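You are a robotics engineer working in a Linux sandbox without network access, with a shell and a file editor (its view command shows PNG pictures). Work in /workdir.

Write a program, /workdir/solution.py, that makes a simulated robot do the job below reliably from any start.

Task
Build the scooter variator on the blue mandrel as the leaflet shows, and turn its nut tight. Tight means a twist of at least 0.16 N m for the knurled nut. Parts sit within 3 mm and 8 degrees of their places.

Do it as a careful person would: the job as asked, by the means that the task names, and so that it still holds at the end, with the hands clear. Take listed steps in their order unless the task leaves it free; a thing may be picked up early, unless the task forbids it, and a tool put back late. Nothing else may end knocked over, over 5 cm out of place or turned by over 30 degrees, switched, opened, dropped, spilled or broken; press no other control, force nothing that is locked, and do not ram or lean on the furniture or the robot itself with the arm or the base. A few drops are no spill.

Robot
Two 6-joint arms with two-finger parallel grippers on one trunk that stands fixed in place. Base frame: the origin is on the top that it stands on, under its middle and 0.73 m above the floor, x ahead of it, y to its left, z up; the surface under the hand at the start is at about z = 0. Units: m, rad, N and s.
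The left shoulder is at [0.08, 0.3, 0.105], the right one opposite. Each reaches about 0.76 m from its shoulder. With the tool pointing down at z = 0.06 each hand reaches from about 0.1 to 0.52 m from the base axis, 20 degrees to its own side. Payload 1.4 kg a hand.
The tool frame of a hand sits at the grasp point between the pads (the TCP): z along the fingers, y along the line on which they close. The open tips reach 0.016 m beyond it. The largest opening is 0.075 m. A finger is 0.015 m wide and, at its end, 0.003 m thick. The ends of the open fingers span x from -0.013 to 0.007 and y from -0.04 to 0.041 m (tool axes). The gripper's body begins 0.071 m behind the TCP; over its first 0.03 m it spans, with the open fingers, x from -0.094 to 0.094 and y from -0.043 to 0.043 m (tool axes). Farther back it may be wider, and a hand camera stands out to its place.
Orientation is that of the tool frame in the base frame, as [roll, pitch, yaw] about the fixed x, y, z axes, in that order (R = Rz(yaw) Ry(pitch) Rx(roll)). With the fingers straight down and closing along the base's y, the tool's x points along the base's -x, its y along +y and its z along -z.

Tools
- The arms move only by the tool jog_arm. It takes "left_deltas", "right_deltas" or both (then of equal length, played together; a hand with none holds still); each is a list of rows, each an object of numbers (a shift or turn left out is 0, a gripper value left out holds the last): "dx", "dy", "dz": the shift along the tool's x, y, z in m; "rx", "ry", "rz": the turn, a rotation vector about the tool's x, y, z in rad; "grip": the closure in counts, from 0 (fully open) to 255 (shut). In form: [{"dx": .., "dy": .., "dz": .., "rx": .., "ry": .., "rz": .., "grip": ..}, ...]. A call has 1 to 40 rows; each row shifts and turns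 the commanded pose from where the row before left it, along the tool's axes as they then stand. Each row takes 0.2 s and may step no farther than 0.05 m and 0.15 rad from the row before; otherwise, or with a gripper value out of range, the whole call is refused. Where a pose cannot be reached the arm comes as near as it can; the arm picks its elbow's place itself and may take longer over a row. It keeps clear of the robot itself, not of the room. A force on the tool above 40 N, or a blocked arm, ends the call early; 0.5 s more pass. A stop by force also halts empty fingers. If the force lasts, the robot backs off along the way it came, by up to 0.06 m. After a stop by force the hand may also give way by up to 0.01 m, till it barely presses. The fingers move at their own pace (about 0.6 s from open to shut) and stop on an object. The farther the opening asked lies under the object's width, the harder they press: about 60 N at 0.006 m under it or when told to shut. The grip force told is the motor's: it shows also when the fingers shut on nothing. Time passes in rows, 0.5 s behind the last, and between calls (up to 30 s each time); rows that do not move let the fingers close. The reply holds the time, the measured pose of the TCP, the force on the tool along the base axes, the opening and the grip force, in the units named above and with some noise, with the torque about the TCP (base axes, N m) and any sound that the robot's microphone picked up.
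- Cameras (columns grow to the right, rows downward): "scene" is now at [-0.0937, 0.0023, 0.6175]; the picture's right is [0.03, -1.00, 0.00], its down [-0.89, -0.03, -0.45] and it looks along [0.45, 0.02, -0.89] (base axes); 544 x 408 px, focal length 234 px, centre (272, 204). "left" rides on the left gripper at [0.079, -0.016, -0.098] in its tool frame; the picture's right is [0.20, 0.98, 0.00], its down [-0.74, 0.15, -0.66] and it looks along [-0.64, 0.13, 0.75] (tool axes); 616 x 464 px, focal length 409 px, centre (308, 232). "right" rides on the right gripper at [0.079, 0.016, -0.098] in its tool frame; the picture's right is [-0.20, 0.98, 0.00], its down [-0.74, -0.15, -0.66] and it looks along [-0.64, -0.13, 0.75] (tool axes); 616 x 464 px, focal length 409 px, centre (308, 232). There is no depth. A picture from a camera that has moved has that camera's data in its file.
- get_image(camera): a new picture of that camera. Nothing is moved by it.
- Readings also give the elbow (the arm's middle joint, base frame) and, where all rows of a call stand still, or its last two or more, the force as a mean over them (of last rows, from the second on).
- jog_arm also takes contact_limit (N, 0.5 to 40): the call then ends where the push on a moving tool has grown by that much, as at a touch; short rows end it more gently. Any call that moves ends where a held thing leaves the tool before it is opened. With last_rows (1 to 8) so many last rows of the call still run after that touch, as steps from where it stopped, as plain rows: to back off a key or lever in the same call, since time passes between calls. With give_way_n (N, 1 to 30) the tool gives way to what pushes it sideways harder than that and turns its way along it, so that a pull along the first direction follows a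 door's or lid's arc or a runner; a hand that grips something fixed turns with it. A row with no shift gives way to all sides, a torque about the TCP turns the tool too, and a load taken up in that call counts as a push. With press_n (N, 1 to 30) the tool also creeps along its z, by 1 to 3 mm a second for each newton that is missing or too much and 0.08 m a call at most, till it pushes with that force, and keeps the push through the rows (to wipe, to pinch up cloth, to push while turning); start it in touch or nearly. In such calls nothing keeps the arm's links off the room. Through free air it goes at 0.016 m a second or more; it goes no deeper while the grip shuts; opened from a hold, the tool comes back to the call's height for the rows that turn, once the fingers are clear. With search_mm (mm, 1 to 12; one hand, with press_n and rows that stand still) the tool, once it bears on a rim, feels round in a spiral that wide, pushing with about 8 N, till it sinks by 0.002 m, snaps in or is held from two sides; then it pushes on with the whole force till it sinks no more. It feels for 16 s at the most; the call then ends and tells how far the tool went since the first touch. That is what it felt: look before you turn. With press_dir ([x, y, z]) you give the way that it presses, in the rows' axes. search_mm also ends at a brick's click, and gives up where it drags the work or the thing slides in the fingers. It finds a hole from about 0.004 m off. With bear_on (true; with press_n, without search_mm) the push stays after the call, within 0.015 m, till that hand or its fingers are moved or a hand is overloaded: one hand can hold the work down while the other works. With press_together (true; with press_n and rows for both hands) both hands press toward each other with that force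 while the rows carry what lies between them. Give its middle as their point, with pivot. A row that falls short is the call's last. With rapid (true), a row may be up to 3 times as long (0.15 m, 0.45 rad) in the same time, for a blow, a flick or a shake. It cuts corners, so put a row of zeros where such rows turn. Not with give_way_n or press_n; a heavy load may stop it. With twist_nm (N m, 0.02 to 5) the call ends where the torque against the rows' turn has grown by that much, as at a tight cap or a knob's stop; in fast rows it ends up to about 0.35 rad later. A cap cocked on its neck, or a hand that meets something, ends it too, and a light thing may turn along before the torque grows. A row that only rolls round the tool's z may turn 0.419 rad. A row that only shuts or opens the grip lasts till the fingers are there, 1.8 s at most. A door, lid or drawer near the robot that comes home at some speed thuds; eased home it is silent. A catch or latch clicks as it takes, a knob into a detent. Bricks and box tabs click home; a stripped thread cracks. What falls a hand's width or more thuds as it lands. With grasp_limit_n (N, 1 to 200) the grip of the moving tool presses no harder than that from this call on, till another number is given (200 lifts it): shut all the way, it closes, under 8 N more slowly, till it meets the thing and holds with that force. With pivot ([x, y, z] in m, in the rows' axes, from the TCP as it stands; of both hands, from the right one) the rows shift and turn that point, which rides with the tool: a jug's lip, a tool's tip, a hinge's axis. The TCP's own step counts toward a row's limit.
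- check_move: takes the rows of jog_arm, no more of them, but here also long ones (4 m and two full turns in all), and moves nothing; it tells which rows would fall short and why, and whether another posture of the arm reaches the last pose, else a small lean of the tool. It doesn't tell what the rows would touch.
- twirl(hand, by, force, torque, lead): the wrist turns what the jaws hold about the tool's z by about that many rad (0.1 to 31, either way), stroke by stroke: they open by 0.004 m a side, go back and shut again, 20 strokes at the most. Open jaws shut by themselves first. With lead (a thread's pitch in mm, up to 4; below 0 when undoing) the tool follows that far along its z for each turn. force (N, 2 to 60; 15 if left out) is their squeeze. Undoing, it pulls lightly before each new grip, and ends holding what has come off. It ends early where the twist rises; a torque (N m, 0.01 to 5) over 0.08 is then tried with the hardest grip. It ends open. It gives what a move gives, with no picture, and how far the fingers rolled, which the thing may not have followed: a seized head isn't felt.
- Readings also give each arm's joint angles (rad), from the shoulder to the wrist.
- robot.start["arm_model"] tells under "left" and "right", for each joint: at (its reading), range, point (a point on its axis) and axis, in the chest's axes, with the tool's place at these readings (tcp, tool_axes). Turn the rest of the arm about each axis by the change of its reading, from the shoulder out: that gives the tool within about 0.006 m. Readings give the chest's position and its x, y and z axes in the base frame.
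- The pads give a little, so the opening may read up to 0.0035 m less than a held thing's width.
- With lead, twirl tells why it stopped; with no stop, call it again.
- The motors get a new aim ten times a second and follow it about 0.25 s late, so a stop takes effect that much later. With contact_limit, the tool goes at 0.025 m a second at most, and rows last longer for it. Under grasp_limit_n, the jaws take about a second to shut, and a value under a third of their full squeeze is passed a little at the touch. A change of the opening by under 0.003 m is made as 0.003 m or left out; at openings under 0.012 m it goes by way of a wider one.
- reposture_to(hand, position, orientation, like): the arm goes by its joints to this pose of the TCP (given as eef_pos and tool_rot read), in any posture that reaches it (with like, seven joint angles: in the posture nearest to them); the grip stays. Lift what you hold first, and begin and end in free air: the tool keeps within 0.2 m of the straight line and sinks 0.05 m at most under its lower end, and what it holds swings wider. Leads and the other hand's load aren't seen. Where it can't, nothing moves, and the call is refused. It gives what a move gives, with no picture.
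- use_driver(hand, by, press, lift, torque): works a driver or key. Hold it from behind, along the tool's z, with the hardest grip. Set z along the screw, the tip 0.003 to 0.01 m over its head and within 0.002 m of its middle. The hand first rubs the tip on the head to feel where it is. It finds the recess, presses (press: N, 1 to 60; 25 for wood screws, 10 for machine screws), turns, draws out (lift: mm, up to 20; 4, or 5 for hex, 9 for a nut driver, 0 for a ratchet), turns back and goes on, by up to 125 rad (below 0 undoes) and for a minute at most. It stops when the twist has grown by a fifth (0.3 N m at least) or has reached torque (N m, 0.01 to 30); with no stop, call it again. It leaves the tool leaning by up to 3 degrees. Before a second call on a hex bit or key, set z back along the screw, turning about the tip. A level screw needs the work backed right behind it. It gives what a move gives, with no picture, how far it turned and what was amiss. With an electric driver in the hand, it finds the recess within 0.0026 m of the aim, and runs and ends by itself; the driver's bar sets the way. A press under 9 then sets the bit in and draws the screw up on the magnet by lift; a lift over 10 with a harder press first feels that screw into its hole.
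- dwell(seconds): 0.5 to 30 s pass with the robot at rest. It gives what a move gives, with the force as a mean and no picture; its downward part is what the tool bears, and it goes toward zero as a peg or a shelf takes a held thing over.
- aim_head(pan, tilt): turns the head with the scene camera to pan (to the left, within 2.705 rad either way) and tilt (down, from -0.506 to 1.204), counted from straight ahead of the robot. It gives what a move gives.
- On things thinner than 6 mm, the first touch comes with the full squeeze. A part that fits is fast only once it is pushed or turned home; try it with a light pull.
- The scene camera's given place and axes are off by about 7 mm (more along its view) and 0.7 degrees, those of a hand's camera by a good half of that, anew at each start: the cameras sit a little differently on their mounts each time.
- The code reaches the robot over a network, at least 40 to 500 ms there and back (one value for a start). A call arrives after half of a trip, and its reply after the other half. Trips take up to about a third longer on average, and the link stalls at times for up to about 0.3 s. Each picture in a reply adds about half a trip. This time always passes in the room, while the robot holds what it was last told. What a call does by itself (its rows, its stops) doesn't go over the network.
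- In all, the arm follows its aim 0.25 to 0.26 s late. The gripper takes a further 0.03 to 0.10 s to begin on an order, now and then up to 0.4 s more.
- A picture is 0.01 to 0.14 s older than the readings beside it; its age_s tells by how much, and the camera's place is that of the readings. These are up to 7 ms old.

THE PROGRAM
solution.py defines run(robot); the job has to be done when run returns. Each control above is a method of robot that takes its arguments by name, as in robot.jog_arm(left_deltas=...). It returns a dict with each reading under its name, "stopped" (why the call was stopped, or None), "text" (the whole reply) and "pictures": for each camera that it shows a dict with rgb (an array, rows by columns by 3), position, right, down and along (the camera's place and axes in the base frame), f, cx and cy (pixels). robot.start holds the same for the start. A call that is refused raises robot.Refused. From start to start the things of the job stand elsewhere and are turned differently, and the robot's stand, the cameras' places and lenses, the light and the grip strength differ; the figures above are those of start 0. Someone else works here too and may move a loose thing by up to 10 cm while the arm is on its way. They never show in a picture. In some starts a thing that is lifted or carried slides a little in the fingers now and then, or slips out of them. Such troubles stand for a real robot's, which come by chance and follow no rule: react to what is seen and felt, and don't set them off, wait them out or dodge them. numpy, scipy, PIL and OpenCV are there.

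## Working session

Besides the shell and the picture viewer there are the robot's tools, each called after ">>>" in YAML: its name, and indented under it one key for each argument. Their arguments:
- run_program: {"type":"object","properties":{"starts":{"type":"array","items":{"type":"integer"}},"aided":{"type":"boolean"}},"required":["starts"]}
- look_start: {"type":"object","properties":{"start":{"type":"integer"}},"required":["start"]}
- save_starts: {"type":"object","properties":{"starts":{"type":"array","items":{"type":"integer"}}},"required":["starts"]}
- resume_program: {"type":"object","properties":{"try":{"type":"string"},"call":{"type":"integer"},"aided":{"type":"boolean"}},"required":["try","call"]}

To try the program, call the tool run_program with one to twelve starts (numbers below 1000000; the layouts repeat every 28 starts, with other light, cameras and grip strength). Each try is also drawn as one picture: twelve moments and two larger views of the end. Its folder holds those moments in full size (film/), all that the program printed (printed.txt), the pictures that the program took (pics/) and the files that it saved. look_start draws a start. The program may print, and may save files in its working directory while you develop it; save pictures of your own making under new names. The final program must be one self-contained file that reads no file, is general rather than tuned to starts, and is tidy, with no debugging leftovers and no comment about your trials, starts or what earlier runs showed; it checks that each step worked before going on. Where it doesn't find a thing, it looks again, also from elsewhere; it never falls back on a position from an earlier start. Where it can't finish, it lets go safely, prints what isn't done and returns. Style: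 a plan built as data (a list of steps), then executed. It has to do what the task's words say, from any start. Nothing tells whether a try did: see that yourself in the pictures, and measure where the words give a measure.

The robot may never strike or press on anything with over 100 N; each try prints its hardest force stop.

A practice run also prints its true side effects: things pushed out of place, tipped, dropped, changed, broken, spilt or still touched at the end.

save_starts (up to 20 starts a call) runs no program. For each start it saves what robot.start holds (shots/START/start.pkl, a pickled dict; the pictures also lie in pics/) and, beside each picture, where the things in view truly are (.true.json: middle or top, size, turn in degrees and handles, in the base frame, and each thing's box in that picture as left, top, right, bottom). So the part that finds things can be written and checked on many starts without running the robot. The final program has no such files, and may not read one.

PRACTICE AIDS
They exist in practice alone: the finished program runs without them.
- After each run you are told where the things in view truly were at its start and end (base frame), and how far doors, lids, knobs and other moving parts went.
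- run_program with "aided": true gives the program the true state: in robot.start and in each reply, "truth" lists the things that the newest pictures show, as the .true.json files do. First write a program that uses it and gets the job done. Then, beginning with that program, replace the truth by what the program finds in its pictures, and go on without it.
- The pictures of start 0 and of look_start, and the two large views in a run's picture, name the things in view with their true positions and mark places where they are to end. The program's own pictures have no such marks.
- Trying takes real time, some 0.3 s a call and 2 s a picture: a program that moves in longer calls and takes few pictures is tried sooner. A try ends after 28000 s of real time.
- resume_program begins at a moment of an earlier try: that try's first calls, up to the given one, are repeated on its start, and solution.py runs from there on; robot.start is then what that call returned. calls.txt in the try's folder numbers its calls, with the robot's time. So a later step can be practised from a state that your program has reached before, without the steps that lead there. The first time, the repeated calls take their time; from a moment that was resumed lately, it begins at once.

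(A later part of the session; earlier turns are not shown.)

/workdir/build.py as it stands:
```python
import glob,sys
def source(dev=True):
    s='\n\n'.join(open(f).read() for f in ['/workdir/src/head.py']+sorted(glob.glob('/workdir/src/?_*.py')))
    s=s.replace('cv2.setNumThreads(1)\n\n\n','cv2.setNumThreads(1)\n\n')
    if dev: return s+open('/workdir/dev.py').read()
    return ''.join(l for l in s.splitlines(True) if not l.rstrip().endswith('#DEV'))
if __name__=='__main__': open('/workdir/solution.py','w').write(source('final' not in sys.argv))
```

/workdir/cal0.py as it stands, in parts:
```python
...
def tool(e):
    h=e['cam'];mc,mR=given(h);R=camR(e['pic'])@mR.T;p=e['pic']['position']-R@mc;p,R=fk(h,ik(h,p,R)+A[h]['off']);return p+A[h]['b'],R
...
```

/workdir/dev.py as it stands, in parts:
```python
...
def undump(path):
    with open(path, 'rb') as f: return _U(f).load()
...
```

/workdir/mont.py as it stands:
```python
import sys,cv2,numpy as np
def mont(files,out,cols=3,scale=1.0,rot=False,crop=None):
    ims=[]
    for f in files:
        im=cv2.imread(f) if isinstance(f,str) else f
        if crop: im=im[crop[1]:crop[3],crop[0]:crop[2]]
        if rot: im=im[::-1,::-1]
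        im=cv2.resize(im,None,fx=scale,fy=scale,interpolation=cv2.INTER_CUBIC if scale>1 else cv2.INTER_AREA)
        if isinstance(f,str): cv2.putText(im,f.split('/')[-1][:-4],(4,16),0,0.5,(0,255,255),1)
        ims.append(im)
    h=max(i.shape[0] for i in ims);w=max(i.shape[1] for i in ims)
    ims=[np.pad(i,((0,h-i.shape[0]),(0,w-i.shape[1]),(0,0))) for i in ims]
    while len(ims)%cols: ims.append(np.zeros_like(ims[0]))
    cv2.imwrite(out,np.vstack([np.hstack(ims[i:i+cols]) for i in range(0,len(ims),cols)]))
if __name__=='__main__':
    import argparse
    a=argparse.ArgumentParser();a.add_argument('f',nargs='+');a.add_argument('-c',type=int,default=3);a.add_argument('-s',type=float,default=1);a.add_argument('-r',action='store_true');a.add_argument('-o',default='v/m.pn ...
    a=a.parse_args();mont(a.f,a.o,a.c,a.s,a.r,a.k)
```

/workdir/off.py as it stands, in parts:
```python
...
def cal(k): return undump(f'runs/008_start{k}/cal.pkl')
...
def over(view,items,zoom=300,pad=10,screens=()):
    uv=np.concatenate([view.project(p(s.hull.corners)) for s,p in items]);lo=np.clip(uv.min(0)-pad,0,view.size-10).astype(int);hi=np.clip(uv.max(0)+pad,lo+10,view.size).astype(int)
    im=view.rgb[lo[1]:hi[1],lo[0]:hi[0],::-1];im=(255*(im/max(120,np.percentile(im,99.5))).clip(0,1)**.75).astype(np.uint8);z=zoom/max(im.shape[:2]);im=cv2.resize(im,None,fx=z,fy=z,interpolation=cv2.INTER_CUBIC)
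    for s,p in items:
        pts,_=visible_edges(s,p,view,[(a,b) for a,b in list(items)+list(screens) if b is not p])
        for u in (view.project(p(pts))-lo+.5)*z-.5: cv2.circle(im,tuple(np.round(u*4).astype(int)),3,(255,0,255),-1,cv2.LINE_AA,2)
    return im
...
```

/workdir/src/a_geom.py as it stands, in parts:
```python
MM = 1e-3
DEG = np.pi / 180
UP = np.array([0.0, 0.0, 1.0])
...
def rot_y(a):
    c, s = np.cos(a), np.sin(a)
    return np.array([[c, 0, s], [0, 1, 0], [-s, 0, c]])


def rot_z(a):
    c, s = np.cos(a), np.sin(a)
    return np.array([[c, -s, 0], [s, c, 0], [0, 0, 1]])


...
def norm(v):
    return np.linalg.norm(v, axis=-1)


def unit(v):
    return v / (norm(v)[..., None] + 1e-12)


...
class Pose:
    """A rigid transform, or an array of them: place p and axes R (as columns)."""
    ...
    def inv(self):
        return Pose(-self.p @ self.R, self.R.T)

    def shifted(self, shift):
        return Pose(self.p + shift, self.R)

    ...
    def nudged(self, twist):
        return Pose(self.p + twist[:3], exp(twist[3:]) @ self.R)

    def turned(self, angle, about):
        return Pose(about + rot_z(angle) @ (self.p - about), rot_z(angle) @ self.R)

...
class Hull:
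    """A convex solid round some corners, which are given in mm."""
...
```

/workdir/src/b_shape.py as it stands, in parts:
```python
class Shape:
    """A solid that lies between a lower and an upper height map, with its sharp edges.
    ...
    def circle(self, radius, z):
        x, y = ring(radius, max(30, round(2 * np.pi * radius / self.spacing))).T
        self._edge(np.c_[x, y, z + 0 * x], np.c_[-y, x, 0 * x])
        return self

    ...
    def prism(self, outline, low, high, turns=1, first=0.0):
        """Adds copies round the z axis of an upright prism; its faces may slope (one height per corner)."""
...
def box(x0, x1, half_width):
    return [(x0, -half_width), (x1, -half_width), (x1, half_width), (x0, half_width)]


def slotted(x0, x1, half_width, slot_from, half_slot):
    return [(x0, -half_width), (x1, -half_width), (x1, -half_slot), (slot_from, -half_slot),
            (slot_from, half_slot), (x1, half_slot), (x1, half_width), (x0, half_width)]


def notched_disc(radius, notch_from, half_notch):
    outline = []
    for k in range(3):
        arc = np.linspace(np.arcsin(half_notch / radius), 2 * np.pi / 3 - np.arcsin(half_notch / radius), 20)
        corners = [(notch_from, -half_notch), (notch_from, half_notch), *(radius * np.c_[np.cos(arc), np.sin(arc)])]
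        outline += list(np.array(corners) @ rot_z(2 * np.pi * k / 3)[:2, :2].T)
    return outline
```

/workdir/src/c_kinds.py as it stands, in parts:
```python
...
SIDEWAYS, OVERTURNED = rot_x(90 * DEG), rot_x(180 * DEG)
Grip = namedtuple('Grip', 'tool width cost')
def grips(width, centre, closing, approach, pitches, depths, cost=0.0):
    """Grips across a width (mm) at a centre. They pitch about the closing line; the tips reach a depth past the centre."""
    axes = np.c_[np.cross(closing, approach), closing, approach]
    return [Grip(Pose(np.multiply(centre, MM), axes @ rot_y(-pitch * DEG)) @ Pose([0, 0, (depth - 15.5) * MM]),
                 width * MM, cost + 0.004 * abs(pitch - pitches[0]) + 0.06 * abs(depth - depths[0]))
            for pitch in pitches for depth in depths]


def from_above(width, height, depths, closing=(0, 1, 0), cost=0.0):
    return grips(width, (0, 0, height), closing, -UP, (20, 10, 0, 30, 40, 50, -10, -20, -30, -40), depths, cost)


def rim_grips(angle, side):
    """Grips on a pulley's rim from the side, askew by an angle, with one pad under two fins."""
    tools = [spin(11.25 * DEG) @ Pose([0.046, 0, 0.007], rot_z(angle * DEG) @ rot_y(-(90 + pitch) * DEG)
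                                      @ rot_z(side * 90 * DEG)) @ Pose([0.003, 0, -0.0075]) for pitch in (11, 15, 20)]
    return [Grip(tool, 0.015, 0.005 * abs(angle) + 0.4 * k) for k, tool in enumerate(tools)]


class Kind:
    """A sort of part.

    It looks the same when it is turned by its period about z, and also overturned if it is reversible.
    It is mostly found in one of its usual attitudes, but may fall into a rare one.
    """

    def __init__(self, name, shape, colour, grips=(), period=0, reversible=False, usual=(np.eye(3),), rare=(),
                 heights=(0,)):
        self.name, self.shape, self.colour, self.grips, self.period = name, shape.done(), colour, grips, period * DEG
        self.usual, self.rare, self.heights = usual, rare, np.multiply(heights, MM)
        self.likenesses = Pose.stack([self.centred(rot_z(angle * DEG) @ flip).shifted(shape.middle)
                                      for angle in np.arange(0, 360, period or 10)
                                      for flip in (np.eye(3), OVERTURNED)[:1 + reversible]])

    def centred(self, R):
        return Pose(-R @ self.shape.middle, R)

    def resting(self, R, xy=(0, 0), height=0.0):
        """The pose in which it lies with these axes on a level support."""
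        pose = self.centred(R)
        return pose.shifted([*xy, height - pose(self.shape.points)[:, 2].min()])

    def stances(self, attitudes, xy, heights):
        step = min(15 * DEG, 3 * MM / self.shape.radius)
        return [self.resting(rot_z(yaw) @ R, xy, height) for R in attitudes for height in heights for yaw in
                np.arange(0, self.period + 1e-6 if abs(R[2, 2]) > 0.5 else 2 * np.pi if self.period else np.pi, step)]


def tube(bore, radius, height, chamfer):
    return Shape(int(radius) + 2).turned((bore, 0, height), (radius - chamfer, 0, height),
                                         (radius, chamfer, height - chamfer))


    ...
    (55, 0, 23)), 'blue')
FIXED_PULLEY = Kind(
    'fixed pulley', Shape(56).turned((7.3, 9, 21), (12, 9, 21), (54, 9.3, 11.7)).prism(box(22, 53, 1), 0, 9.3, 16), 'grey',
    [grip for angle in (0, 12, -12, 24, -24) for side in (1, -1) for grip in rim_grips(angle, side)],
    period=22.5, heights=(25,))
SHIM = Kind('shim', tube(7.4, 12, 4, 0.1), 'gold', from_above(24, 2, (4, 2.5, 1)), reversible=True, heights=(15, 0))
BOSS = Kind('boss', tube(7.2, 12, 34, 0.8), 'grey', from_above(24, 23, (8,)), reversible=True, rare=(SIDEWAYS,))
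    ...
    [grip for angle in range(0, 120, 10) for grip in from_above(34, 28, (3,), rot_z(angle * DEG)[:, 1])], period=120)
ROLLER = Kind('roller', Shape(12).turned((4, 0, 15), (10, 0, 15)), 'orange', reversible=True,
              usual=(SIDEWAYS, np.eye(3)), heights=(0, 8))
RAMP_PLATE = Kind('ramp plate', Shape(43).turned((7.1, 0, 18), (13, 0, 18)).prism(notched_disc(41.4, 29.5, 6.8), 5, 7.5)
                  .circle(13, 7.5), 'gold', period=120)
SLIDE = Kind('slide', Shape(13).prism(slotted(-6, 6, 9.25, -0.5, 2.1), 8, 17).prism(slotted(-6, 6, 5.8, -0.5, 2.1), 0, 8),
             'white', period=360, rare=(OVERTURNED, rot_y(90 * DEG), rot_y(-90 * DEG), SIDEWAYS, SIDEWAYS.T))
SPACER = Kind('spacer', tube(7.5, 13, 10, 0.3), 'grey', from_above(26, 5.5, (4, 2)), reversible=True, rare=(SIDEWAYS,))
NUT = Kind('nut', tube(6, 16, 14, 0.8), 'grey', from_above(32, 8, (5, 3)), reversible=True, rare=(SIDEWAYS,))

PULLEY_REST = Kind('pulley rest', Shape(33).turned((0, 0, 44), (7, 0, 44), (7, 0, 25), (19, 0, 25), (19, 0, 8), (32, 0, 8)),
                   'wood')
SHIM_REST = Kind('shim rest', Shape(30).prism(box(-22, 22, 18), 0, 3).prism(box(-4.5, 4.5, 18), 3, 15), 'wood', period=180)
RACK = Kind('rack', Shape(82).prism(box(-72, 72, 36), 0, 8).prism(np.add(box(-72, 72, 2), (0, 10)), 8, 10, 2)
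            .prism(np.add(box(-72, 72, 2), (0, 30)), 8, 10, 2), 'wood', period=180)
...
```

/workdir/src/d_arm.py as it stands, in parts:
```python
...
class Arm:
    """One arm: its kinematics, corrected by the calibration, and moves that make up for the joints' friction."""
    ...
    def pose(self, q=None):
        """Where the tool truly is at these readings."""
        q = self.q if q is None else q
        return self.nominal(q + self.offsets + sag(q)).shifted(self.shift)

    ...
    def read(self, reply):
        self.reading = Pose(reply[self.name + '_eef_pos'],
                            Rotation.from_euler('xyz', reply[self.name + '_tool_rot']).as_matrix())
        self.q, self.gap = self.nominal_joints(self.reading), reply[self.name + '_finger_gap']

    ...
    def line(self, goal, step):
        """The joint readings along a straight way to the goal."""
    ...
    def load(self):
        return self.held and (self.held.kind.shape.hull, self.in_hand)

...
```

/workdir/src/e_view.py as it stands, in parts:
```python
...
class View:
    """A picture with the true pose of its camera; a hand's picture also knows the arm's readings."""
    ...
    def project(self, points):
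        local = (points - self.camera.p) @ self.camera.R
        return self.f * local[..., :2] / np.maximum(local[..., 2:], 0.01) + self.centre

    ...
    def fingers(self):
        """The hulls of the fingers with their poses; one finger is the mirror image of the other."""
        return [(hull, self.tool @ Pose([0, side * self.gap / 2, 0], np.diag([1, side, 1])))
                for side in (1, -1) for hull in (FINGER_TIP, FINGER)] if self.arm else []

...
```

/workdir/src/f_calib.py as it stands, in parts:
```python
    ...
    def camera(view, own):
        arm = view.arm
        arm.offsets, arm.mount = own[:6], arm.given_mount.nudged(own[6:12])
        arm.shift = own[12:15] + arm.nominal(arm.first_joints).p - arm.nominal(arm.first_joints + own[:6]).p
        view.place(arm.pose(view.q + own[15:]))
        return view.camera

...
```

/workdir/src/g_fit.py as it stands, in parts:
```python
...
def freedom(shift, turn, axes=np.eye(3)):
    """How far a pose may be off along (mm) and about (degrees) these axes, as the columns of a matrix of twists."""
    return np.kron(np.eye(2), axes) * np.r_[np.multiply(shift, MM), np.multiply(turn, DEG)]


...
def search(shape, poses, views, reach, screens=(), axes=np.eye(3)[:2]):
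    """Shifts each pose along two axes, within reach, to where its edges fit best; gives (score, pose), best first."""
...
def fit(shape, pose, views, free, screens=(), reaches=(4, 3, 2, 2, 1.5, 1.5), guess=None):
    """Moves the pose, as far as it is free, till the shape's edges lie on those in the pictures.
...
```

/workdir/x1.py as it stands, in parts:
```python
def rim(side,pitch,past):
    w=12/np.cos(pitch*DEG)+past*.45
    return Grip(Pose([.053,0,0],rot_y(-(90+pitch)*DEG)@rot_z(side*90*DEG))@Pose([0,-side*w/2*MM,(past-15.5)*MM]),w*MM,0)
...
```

View /workdir/v/m.png

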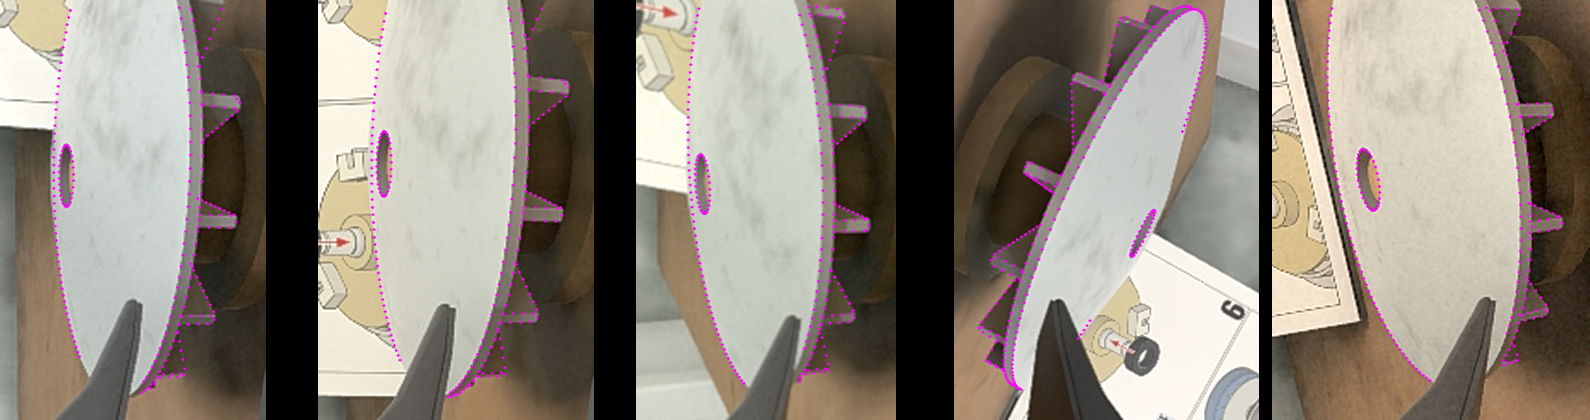

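```bash
cd /workdir && python - <<'E'
import re
s=open('src/c_kinds.py').read()
a=s.index('def rim_grips');b=s.index('class Kind')
s=s[:a]+'''def all_round(width, centre, closing, depths, cost):
    """Grips from every side that is square to the closing line."""
    return [grip for pitch in range(0, 360, 15)
            for grip in grips(width, centre, closing, np.roll(closing, 1), (pitch,), depths, cost)]


def fin_grip(pitch):
    """A grip across three fins of the fixed pulley; the fingers' straight edges slant in under its rim."""
    axes = rot_y(-(90 + pitch) * DEG)
    return Grip(Pose([0.0492, 0, 0.009], axes) @ Pose([-0.008, 0, -0.0045]), 0.0445, 0.04 * abs(pitch - 47))


'''+s[b:]
a=s.index('FIXED_PULLEY = Kind');b=s.index('SHIM = Kind')
s=s[:a]+'''FIXED_PULLEY = Kind(
    'fixed pulley', Shape(56).turned((7.15, 9, 21), (12, 9, 21), (54, 9, 11.5)).prism(box(26, 52, 1.2), 0, 9, 15), 'grey',
    [fin_grip(pitch) for pitch in (47, 43, 51, 55, 59)], period=24, heights=(25,))
'''+s[b:]
a=s.index('ROLLER = Kind');b=s.index('SPACER = Kind')
s=s[:a]+'''ROLLER = Kind(
    'roller', tube(2.3, 10, 15, 0.8).circle(7, 0).circle(7, 15), 'orange',
    grips(15, (0, 0, 7.5), UP, (1, 0, 0), (0,), (0.5,)) + from_above(20, 7.5, (2, 0), cost=0.3),
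    reversible=True, usual=(SIDEWAYS, np.eye(3)), heights=(0, 7))
RAMP_PLATE = Kind(
    'ramp plate', Shape(43).turned((7.1, 0, 18), (13, 0, 18)).prism(notched_disc(41.4, 29.5, 6.8), 5, 7.5).circle(13, 7.5),
    'gold', [grip for angle in range(0, 120, 10) for grip in from_above(26, 14, (4, 2), rot_z(angle * DEG)[:, 1])], period=120)
SLIDE = Kind(
    'slide', Shape(13).prism(slotted(-6, 6, 9.25, -0.5, 2.1), 8, 17).prism(slotted(-6, 6, 5.8, -0.5, 2.1), 0, 8), 'white',
    [grip for side in (1, -1) for grip in from_above(18.5, 12.5, (2.5, 1), (0, side, 0))
     + all_round(18.5, (0, 0, 12), (0, side, 0), (0,), 0.5) + all_round(12, (0, 0, 10), (side, 0, 0), (2, 0), 1.0)],
    period=360, rare=(OVERTURNED, rot_y(90 * DEG), rot_y(-90 * DEG), SIDEWAYS, SIDEWAYS.T))
'''+s[b:]
open('src/c_kinds.py','w').write(s)
E
cat > t18.py <<'E'
exec(open('off.py').read())
import pickle
ims=[]
for k in (2,17,5,9,0,8,11,23):
    v,_,p,_=undump(glob.glob(f'runs/011_start{k}/ov/*part.pkl')[0])
    im=(255*(v.rgb[...,::-1]/255.)**.5).astype(np.uint8);pts=np.concatenate([v.project(pose(h.corners)) for h,pose in v.fingers()[::2]])
    lo=(pts.min(0)-12).astype(int);hi=(pts.max(0)+12).astype(int);z=4 if hi[0]-lo[0]<150 else 2.4
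    im=cv2.resize(im[lo[1]:hi[1],lo[0]:hi[0]],None,fx=z,fy=z,interpolation=cv2.INTER_CUBIC)
    for u in (pts-lo+.5)*z-.5: cv2.circle(im,tuple(u.round().astype(int)),2,(255,0,255),-1)
    ims.append(im)
mont(ims,'v/m.png',3)
E
timeout 100 python t18.py
```

```text
(no output)
```

View /workdir/v/m.png

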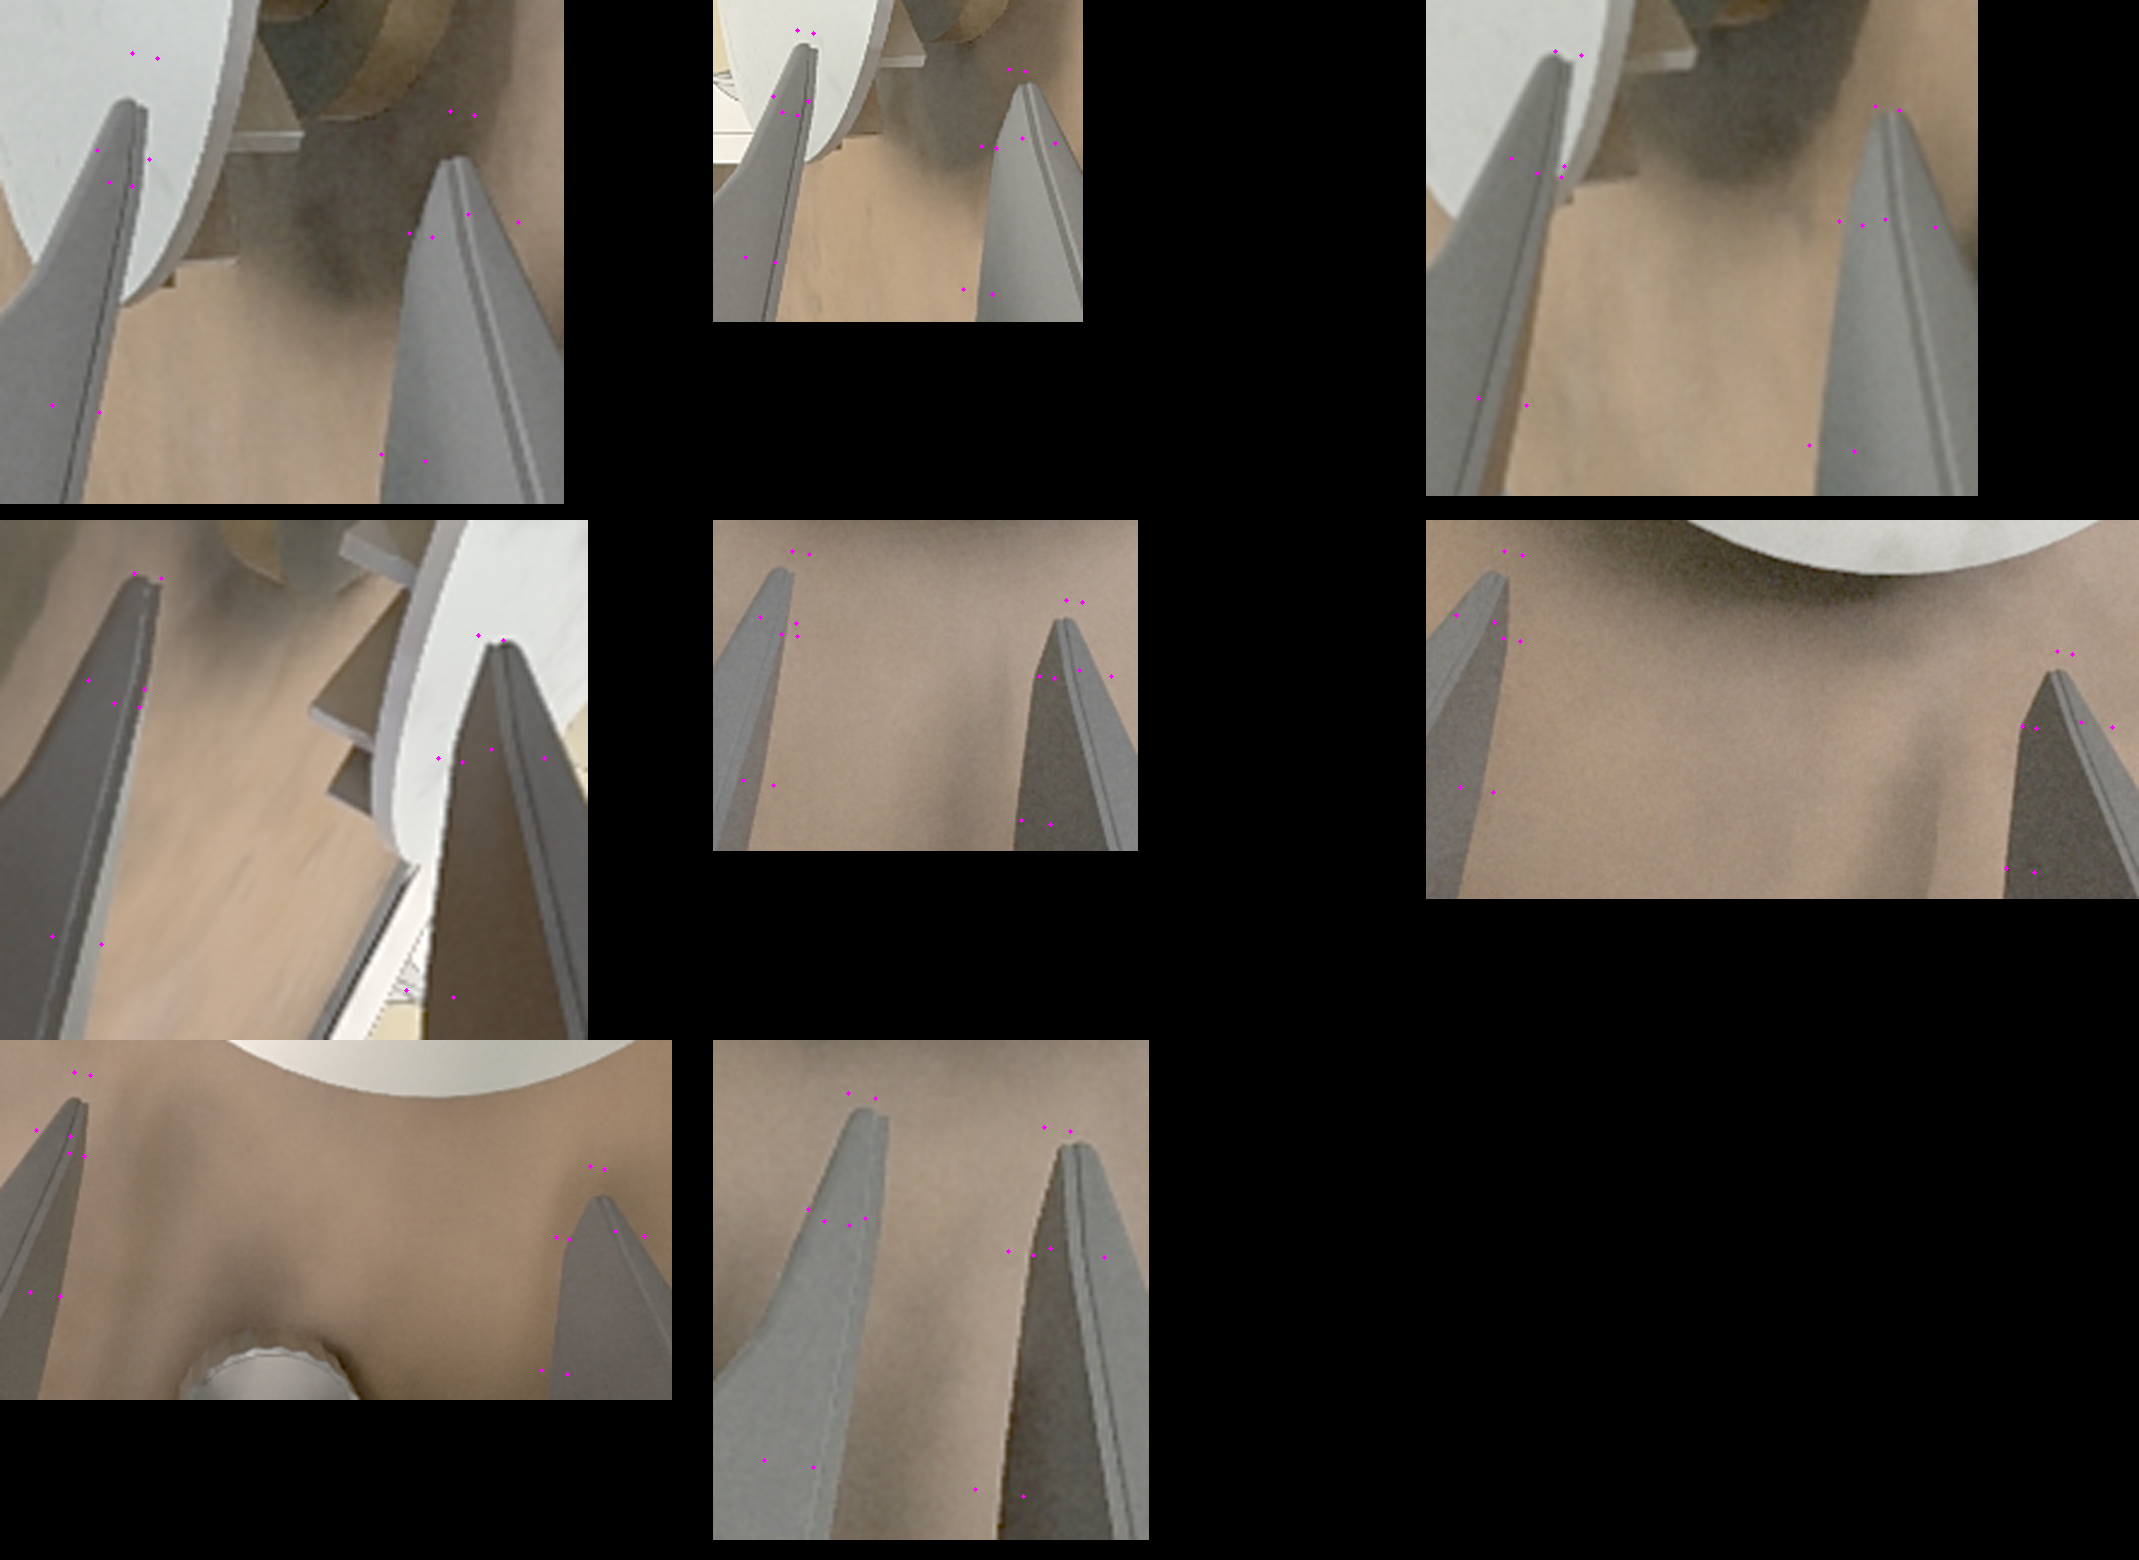

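```bash
cd /workdir && cat > t19.py <<'E'
exec(open('off.py').read())
class Rb:
    def __init__(s,k): s.start=pickle.load(open(f'shots/{k}/start.pkl','rb'))
ims=[]
for k in (1,4):
  r=Rb(k)
  for n in ('left','right'):
    A=Arm(r,n);v=View(r.start['pictures'][n],A)
    z,y=np.mgrid[24:-62:-.2,-68:68:.2];P=np.c_[0*z.ravel()+6.5,y.ravel(),z.ravel()]*MM
    uv=v.project(v.tool(P)).reshape(*z.shape,2).astype(np.float32)
    im=cv2.remap((255*(v.rgb[...,::-1]/255.)**.5).astype(np.uint8),uv,None,cv2.INTER_CUBIC)
    for zz in range(20,-61,-10): im[int((24-zz)*5),::4]=(255,0,255)
    for yy in (-57.5,-47.5,-37.5,37.5,47.5,57.5): im[::4,int((yy+68)*5)]=(255,0,255)
    ims.append(im);print(A.gap,A.mount.p*1e3)
mont(ims,'v/m.png',2)
E
timeout 100 python t19.py
```

```text
0.075 [ 76.8 -17.2 -98.6]
0.075 [ 78.6  16.8 -97.2]
0.075 [ 75.8 -14.7 -96.2]
0.075 [ 79.2  16.2 -97.5]
```

View /workdir/v/m.png

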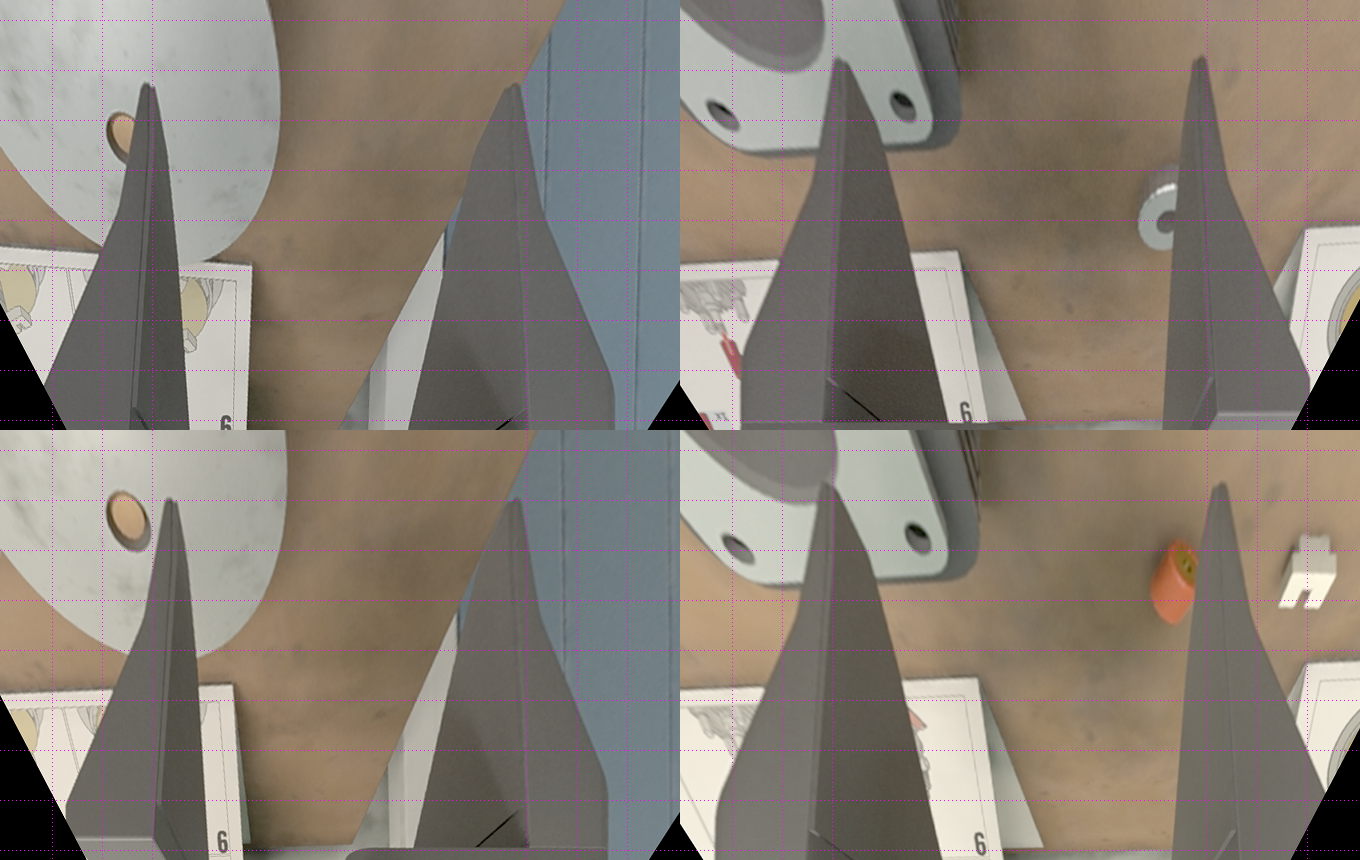

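```bash
cd /workdir && cat > t19.py <<'E'
exec(open('off.py').read())
class Rb:
    def __init__(s,k): s.start=pickle.load(open(f'shots/{k}/start.pkl','rb'))
# align all start pictures on the first by the finger silhouettes, then average
from scipy.optimize import minimize
V=[]
for k in range(28):
  r=Rb(k)
  for n in ('left','right'):
    A=Arm(r,n);v=View(r.start['pictures'][n],A);V.append((k,n,v))
M=np.array([np.r_[v.arm.mount.p*1e3*[1,v.arm.side,1],v.f] for k,n,v in V]);print(M.mean(0),M.std(0))
class Lines:
    def __init__(s,lines,gap):
        P,T=[],[]
        for side in (1,-1):
            for a,b in lines:
                a,b=((np.array(p,float)+[0,gap/2,0])*[1,side,1] for p in (a,b));n=max(3,int(norm(b-a)/1.0))
                P+=list(a+(b-a)*((np.arange(n)+.5)/n)[:,None]);T+=[unit(b-a)]*n
        s.points,s.tangents=np.array(P)*MM,np.array(T);s.hull=Hull(np.array(P));s.middle=np.array([0,0,.012]);s.radius=.05;s.height=.05
    def outline(s,eye): return s.points,s.tangents
def make(gap,xt=3,zt=16,yt=2.2,xk=5,yk=5.5,zk=-13,xp=8,yp=20,zp=-47,xf=-6,xg=-16,zg=3,xh=-45,zh=-35,yh=0.5):
    L=[((xt,yt,zt),(xk,yk,zk)),((xk,yk,zk),(xp,yp,zp)),((xt,0,zt),(xt,yt,zt))]
    if gap>50: L+=[((xf,0,zt),(xg,0,zg)),((xg,0,zg),(xh,yh,zh))]
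    return Lines(L,gap)
for k,n,v in V: v.shows=lambda p,m=0:np.ones(len(p),bool)
par=dict(xt=3,zt=16,yt=2.2,xk=5,yk=5.5,zk=-13,xp=8,yp=20,zp=-47,xf=-6,xg=-16,zg=3,xh=-45,zh=-35,yh=.5)
s=make(75,**par);ims=[]
for k,n,v in V[2:10]:
    ray=unit(v.tool([0,0,.012])-v.camera.p)
    sc,p=search(s,[v.tool.shifted(ray*d*MM) for d in (-6,-3,0,3,6)],[v],7*MM,axes=v.camera.R.T[:2])[0]
    f=fit(s,p,[v],freedom((3,3,3),(.5,.5,.5)));print(k,n,round(sc,2),round(f.score,2),(v.tool.inv()@f.pose-Pose())*1e3)
    ims.append(over(v,[(s,f.pose)],700))
mont(ims[:6],'v/m.png',2)
E
timeout 100 python t19.py
```

```text
[ 78.5 -16.2 -97.9 409.3] [1.2 0.8 0.9 0. ]
1 left 0.36 0.48 [-1.  -1.   1.8 -6.5  0.1  5.8]
1 right 0.4 0.46 [-2.2 -1.4  7.7 -0.3 13.4 -6.3]
2 left 0.34 0.43 [-0.3  3.6  9.5 -2.1 14.5  6.3]
2 right 0.24 0.38 [ 8.2  7.8  0.3 -3.7 17.6  3.7]
3 left 0.36 0.49 [ 8.  -1.2  2.1 -3.2  5.6 -0.9]
3 right 0.39 0.48 [ 3.4  1.1  9.   6.5  6.2 -1.7]
4 left 0.28 0.32 [-4.9  3.1  5.6 -7.1  5.4 12.2]
4 right 0.43 0.49 [ 4.1  1.  -0.1  8.6 -5.9 -0.1]
```

```bash
cd /workdir && cat > t20.py <<'E'
exec(open('off.py').read())
class Rb:
    def __init__(s,k): s.start=pickle.load(open(f'shots/{k}/start.pkl','rb'))
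k=9;r=Rb(k);A=Arm(r,'left');v=View(r.start['pictures']['left'],A)
arms,views=cal(k);own=[w for w in views if w.arm is arms[0]]
mean=np.median([w.rgb for w in own],0).astype(np.uint8)
def crop(im,x0,y0,x1,y1,z):
    im=cv2.resize((255*(im[y0:y1,x0:x1,::-1]/255.)**.5).astype(np.uint8),None,fx=z,fy=z,interpolation=cv2.INTER_CUBIC)
    for x in range(-(-x0//20)*20,x1,20): im[::6,int((x-x0+.5)*z)]=(255,0,255);cv2.putText(im,str(x),(int((x-x0)*z),10),0,.35,(0,0,0))
    for y in range(-(-y0//20)*20,y1,20): im[int((y-y0+.5)*z),::6]=(255,0,255);cv2.putText(im,str(y),(0,int((y-y0)*z)),0,.35,(0,0,0))
    return im
cv2.imwrite('v/m.png',np.hstack([crop(v.rgb,40,140,230,400,3),crop(mean,190,140,410,400,3),crop(v.rgb,380,140,590,400,3)]))
E
timeout 100 python t20.py
```

```text
(no output)
```

View /workdir/v/m.png

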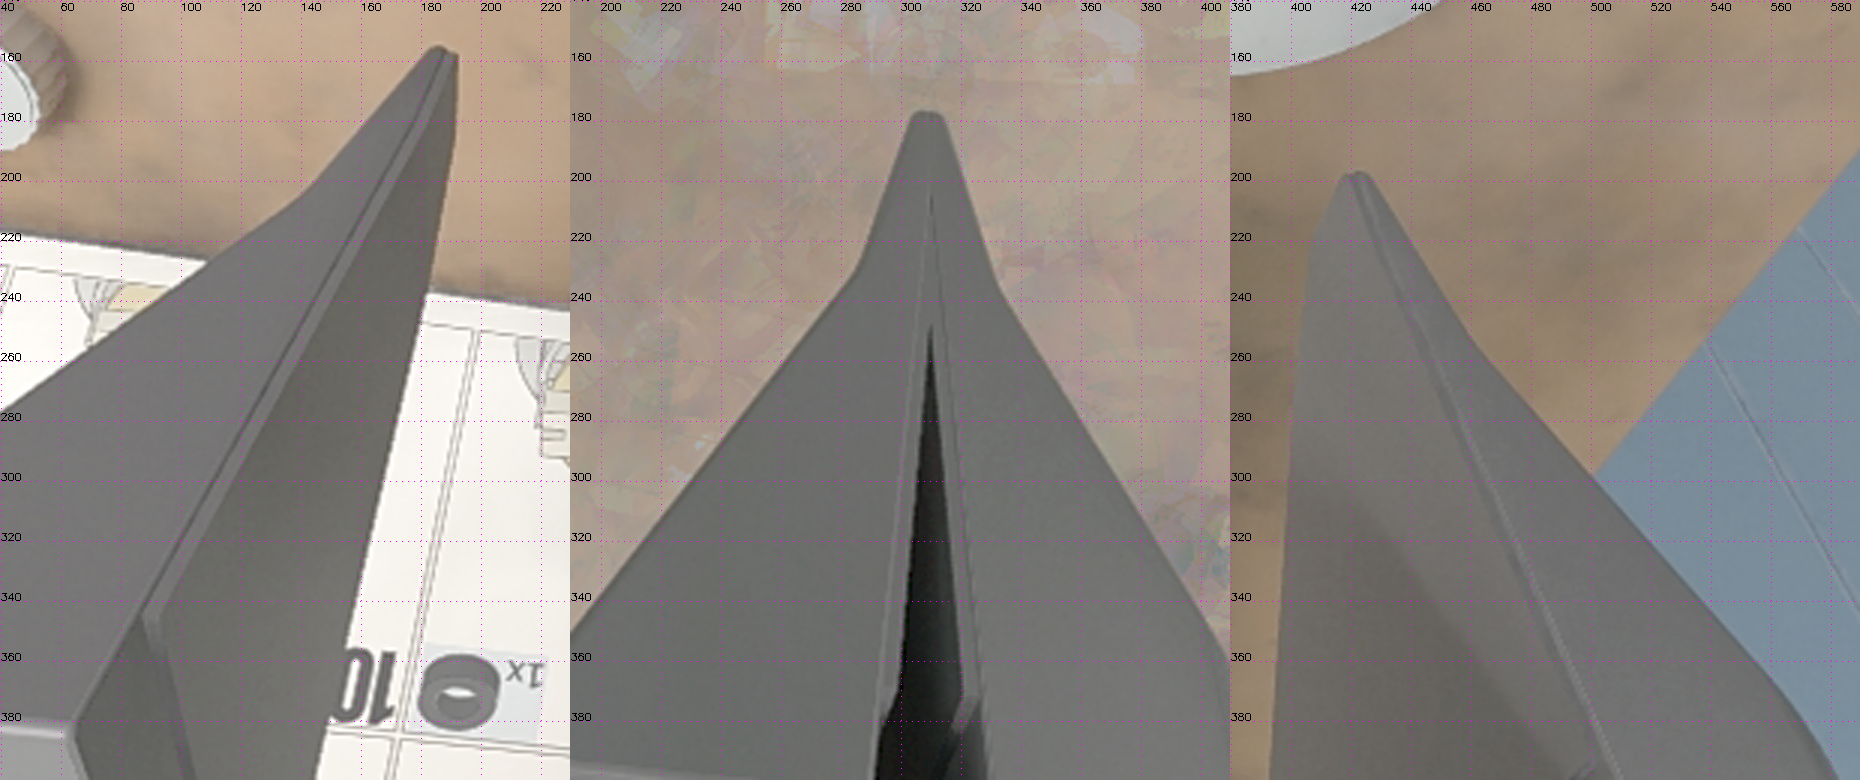

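```bash
cd /workdir && cat > t21.py <<'E'
exec(open('off.py').read())
from scipy.optimize import least_squares
class Rb:
    def __init__(s,k): s.start=pickle.load(open(f'shots/{k}/start.pkl','rb'))
k=9;r=Rb(k);A=Arm(r,'left');v=View(r.start['pictures']['left'],A)
obs=dict(tip=[(-1,75,183.5,155.5),(-1,0,303.5,177),(1,0,313.5,178),(1,75,425.5,197.5)],pad=[(-1,75,192,158),(1,75,418,198),(1,0,308.5,177.8)],
 knee=[(-1,75,142,204),(-1,0,285.5,230),(1,0,332,235),(1,75,462,256)],inknee=[(-1,75,191,186),(1,75,406.5,222)],padend=[(-1,75,93,345),(-1,0,298.5,370),(1,0,321,372)])
names=list(obs)
def res(x):
    T=v.tool@Pose().nudged(x[:6]*1e-3);out=list(x[:6]/[4,4,4,7,7,7]*.5)
    for i,n in enumerate(names):
        p=x[6+3*i:9+3*i]
        for side,gap,a,b in obs[n]: out+=list(v.project(T((p+[0,gap/2,0])*[1,side,1]*MM))-[a,b])
    out.append(x[10]*5)
    return out
x=least_squares(res,np.zeros(6+15)).x;print(x[:6],np.abs(res(x)).max())
for i,n in enumerate(names): print(n,x[6+3*i:9+3*i])
E
timeout 100 python t21.py
```

```text
[-0.  -0.8  0.  -3.1  0.  -2.3] 1.8057696665184721
tip [ 9.2  1.8 11.2]
pad [ 7.8 -0.1 12.7]
knee [  9.7   6.3 -15.8]
inknee [-2.3 -0.4 11.7]
padend [ 10.5   2.2 -57.1]
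```

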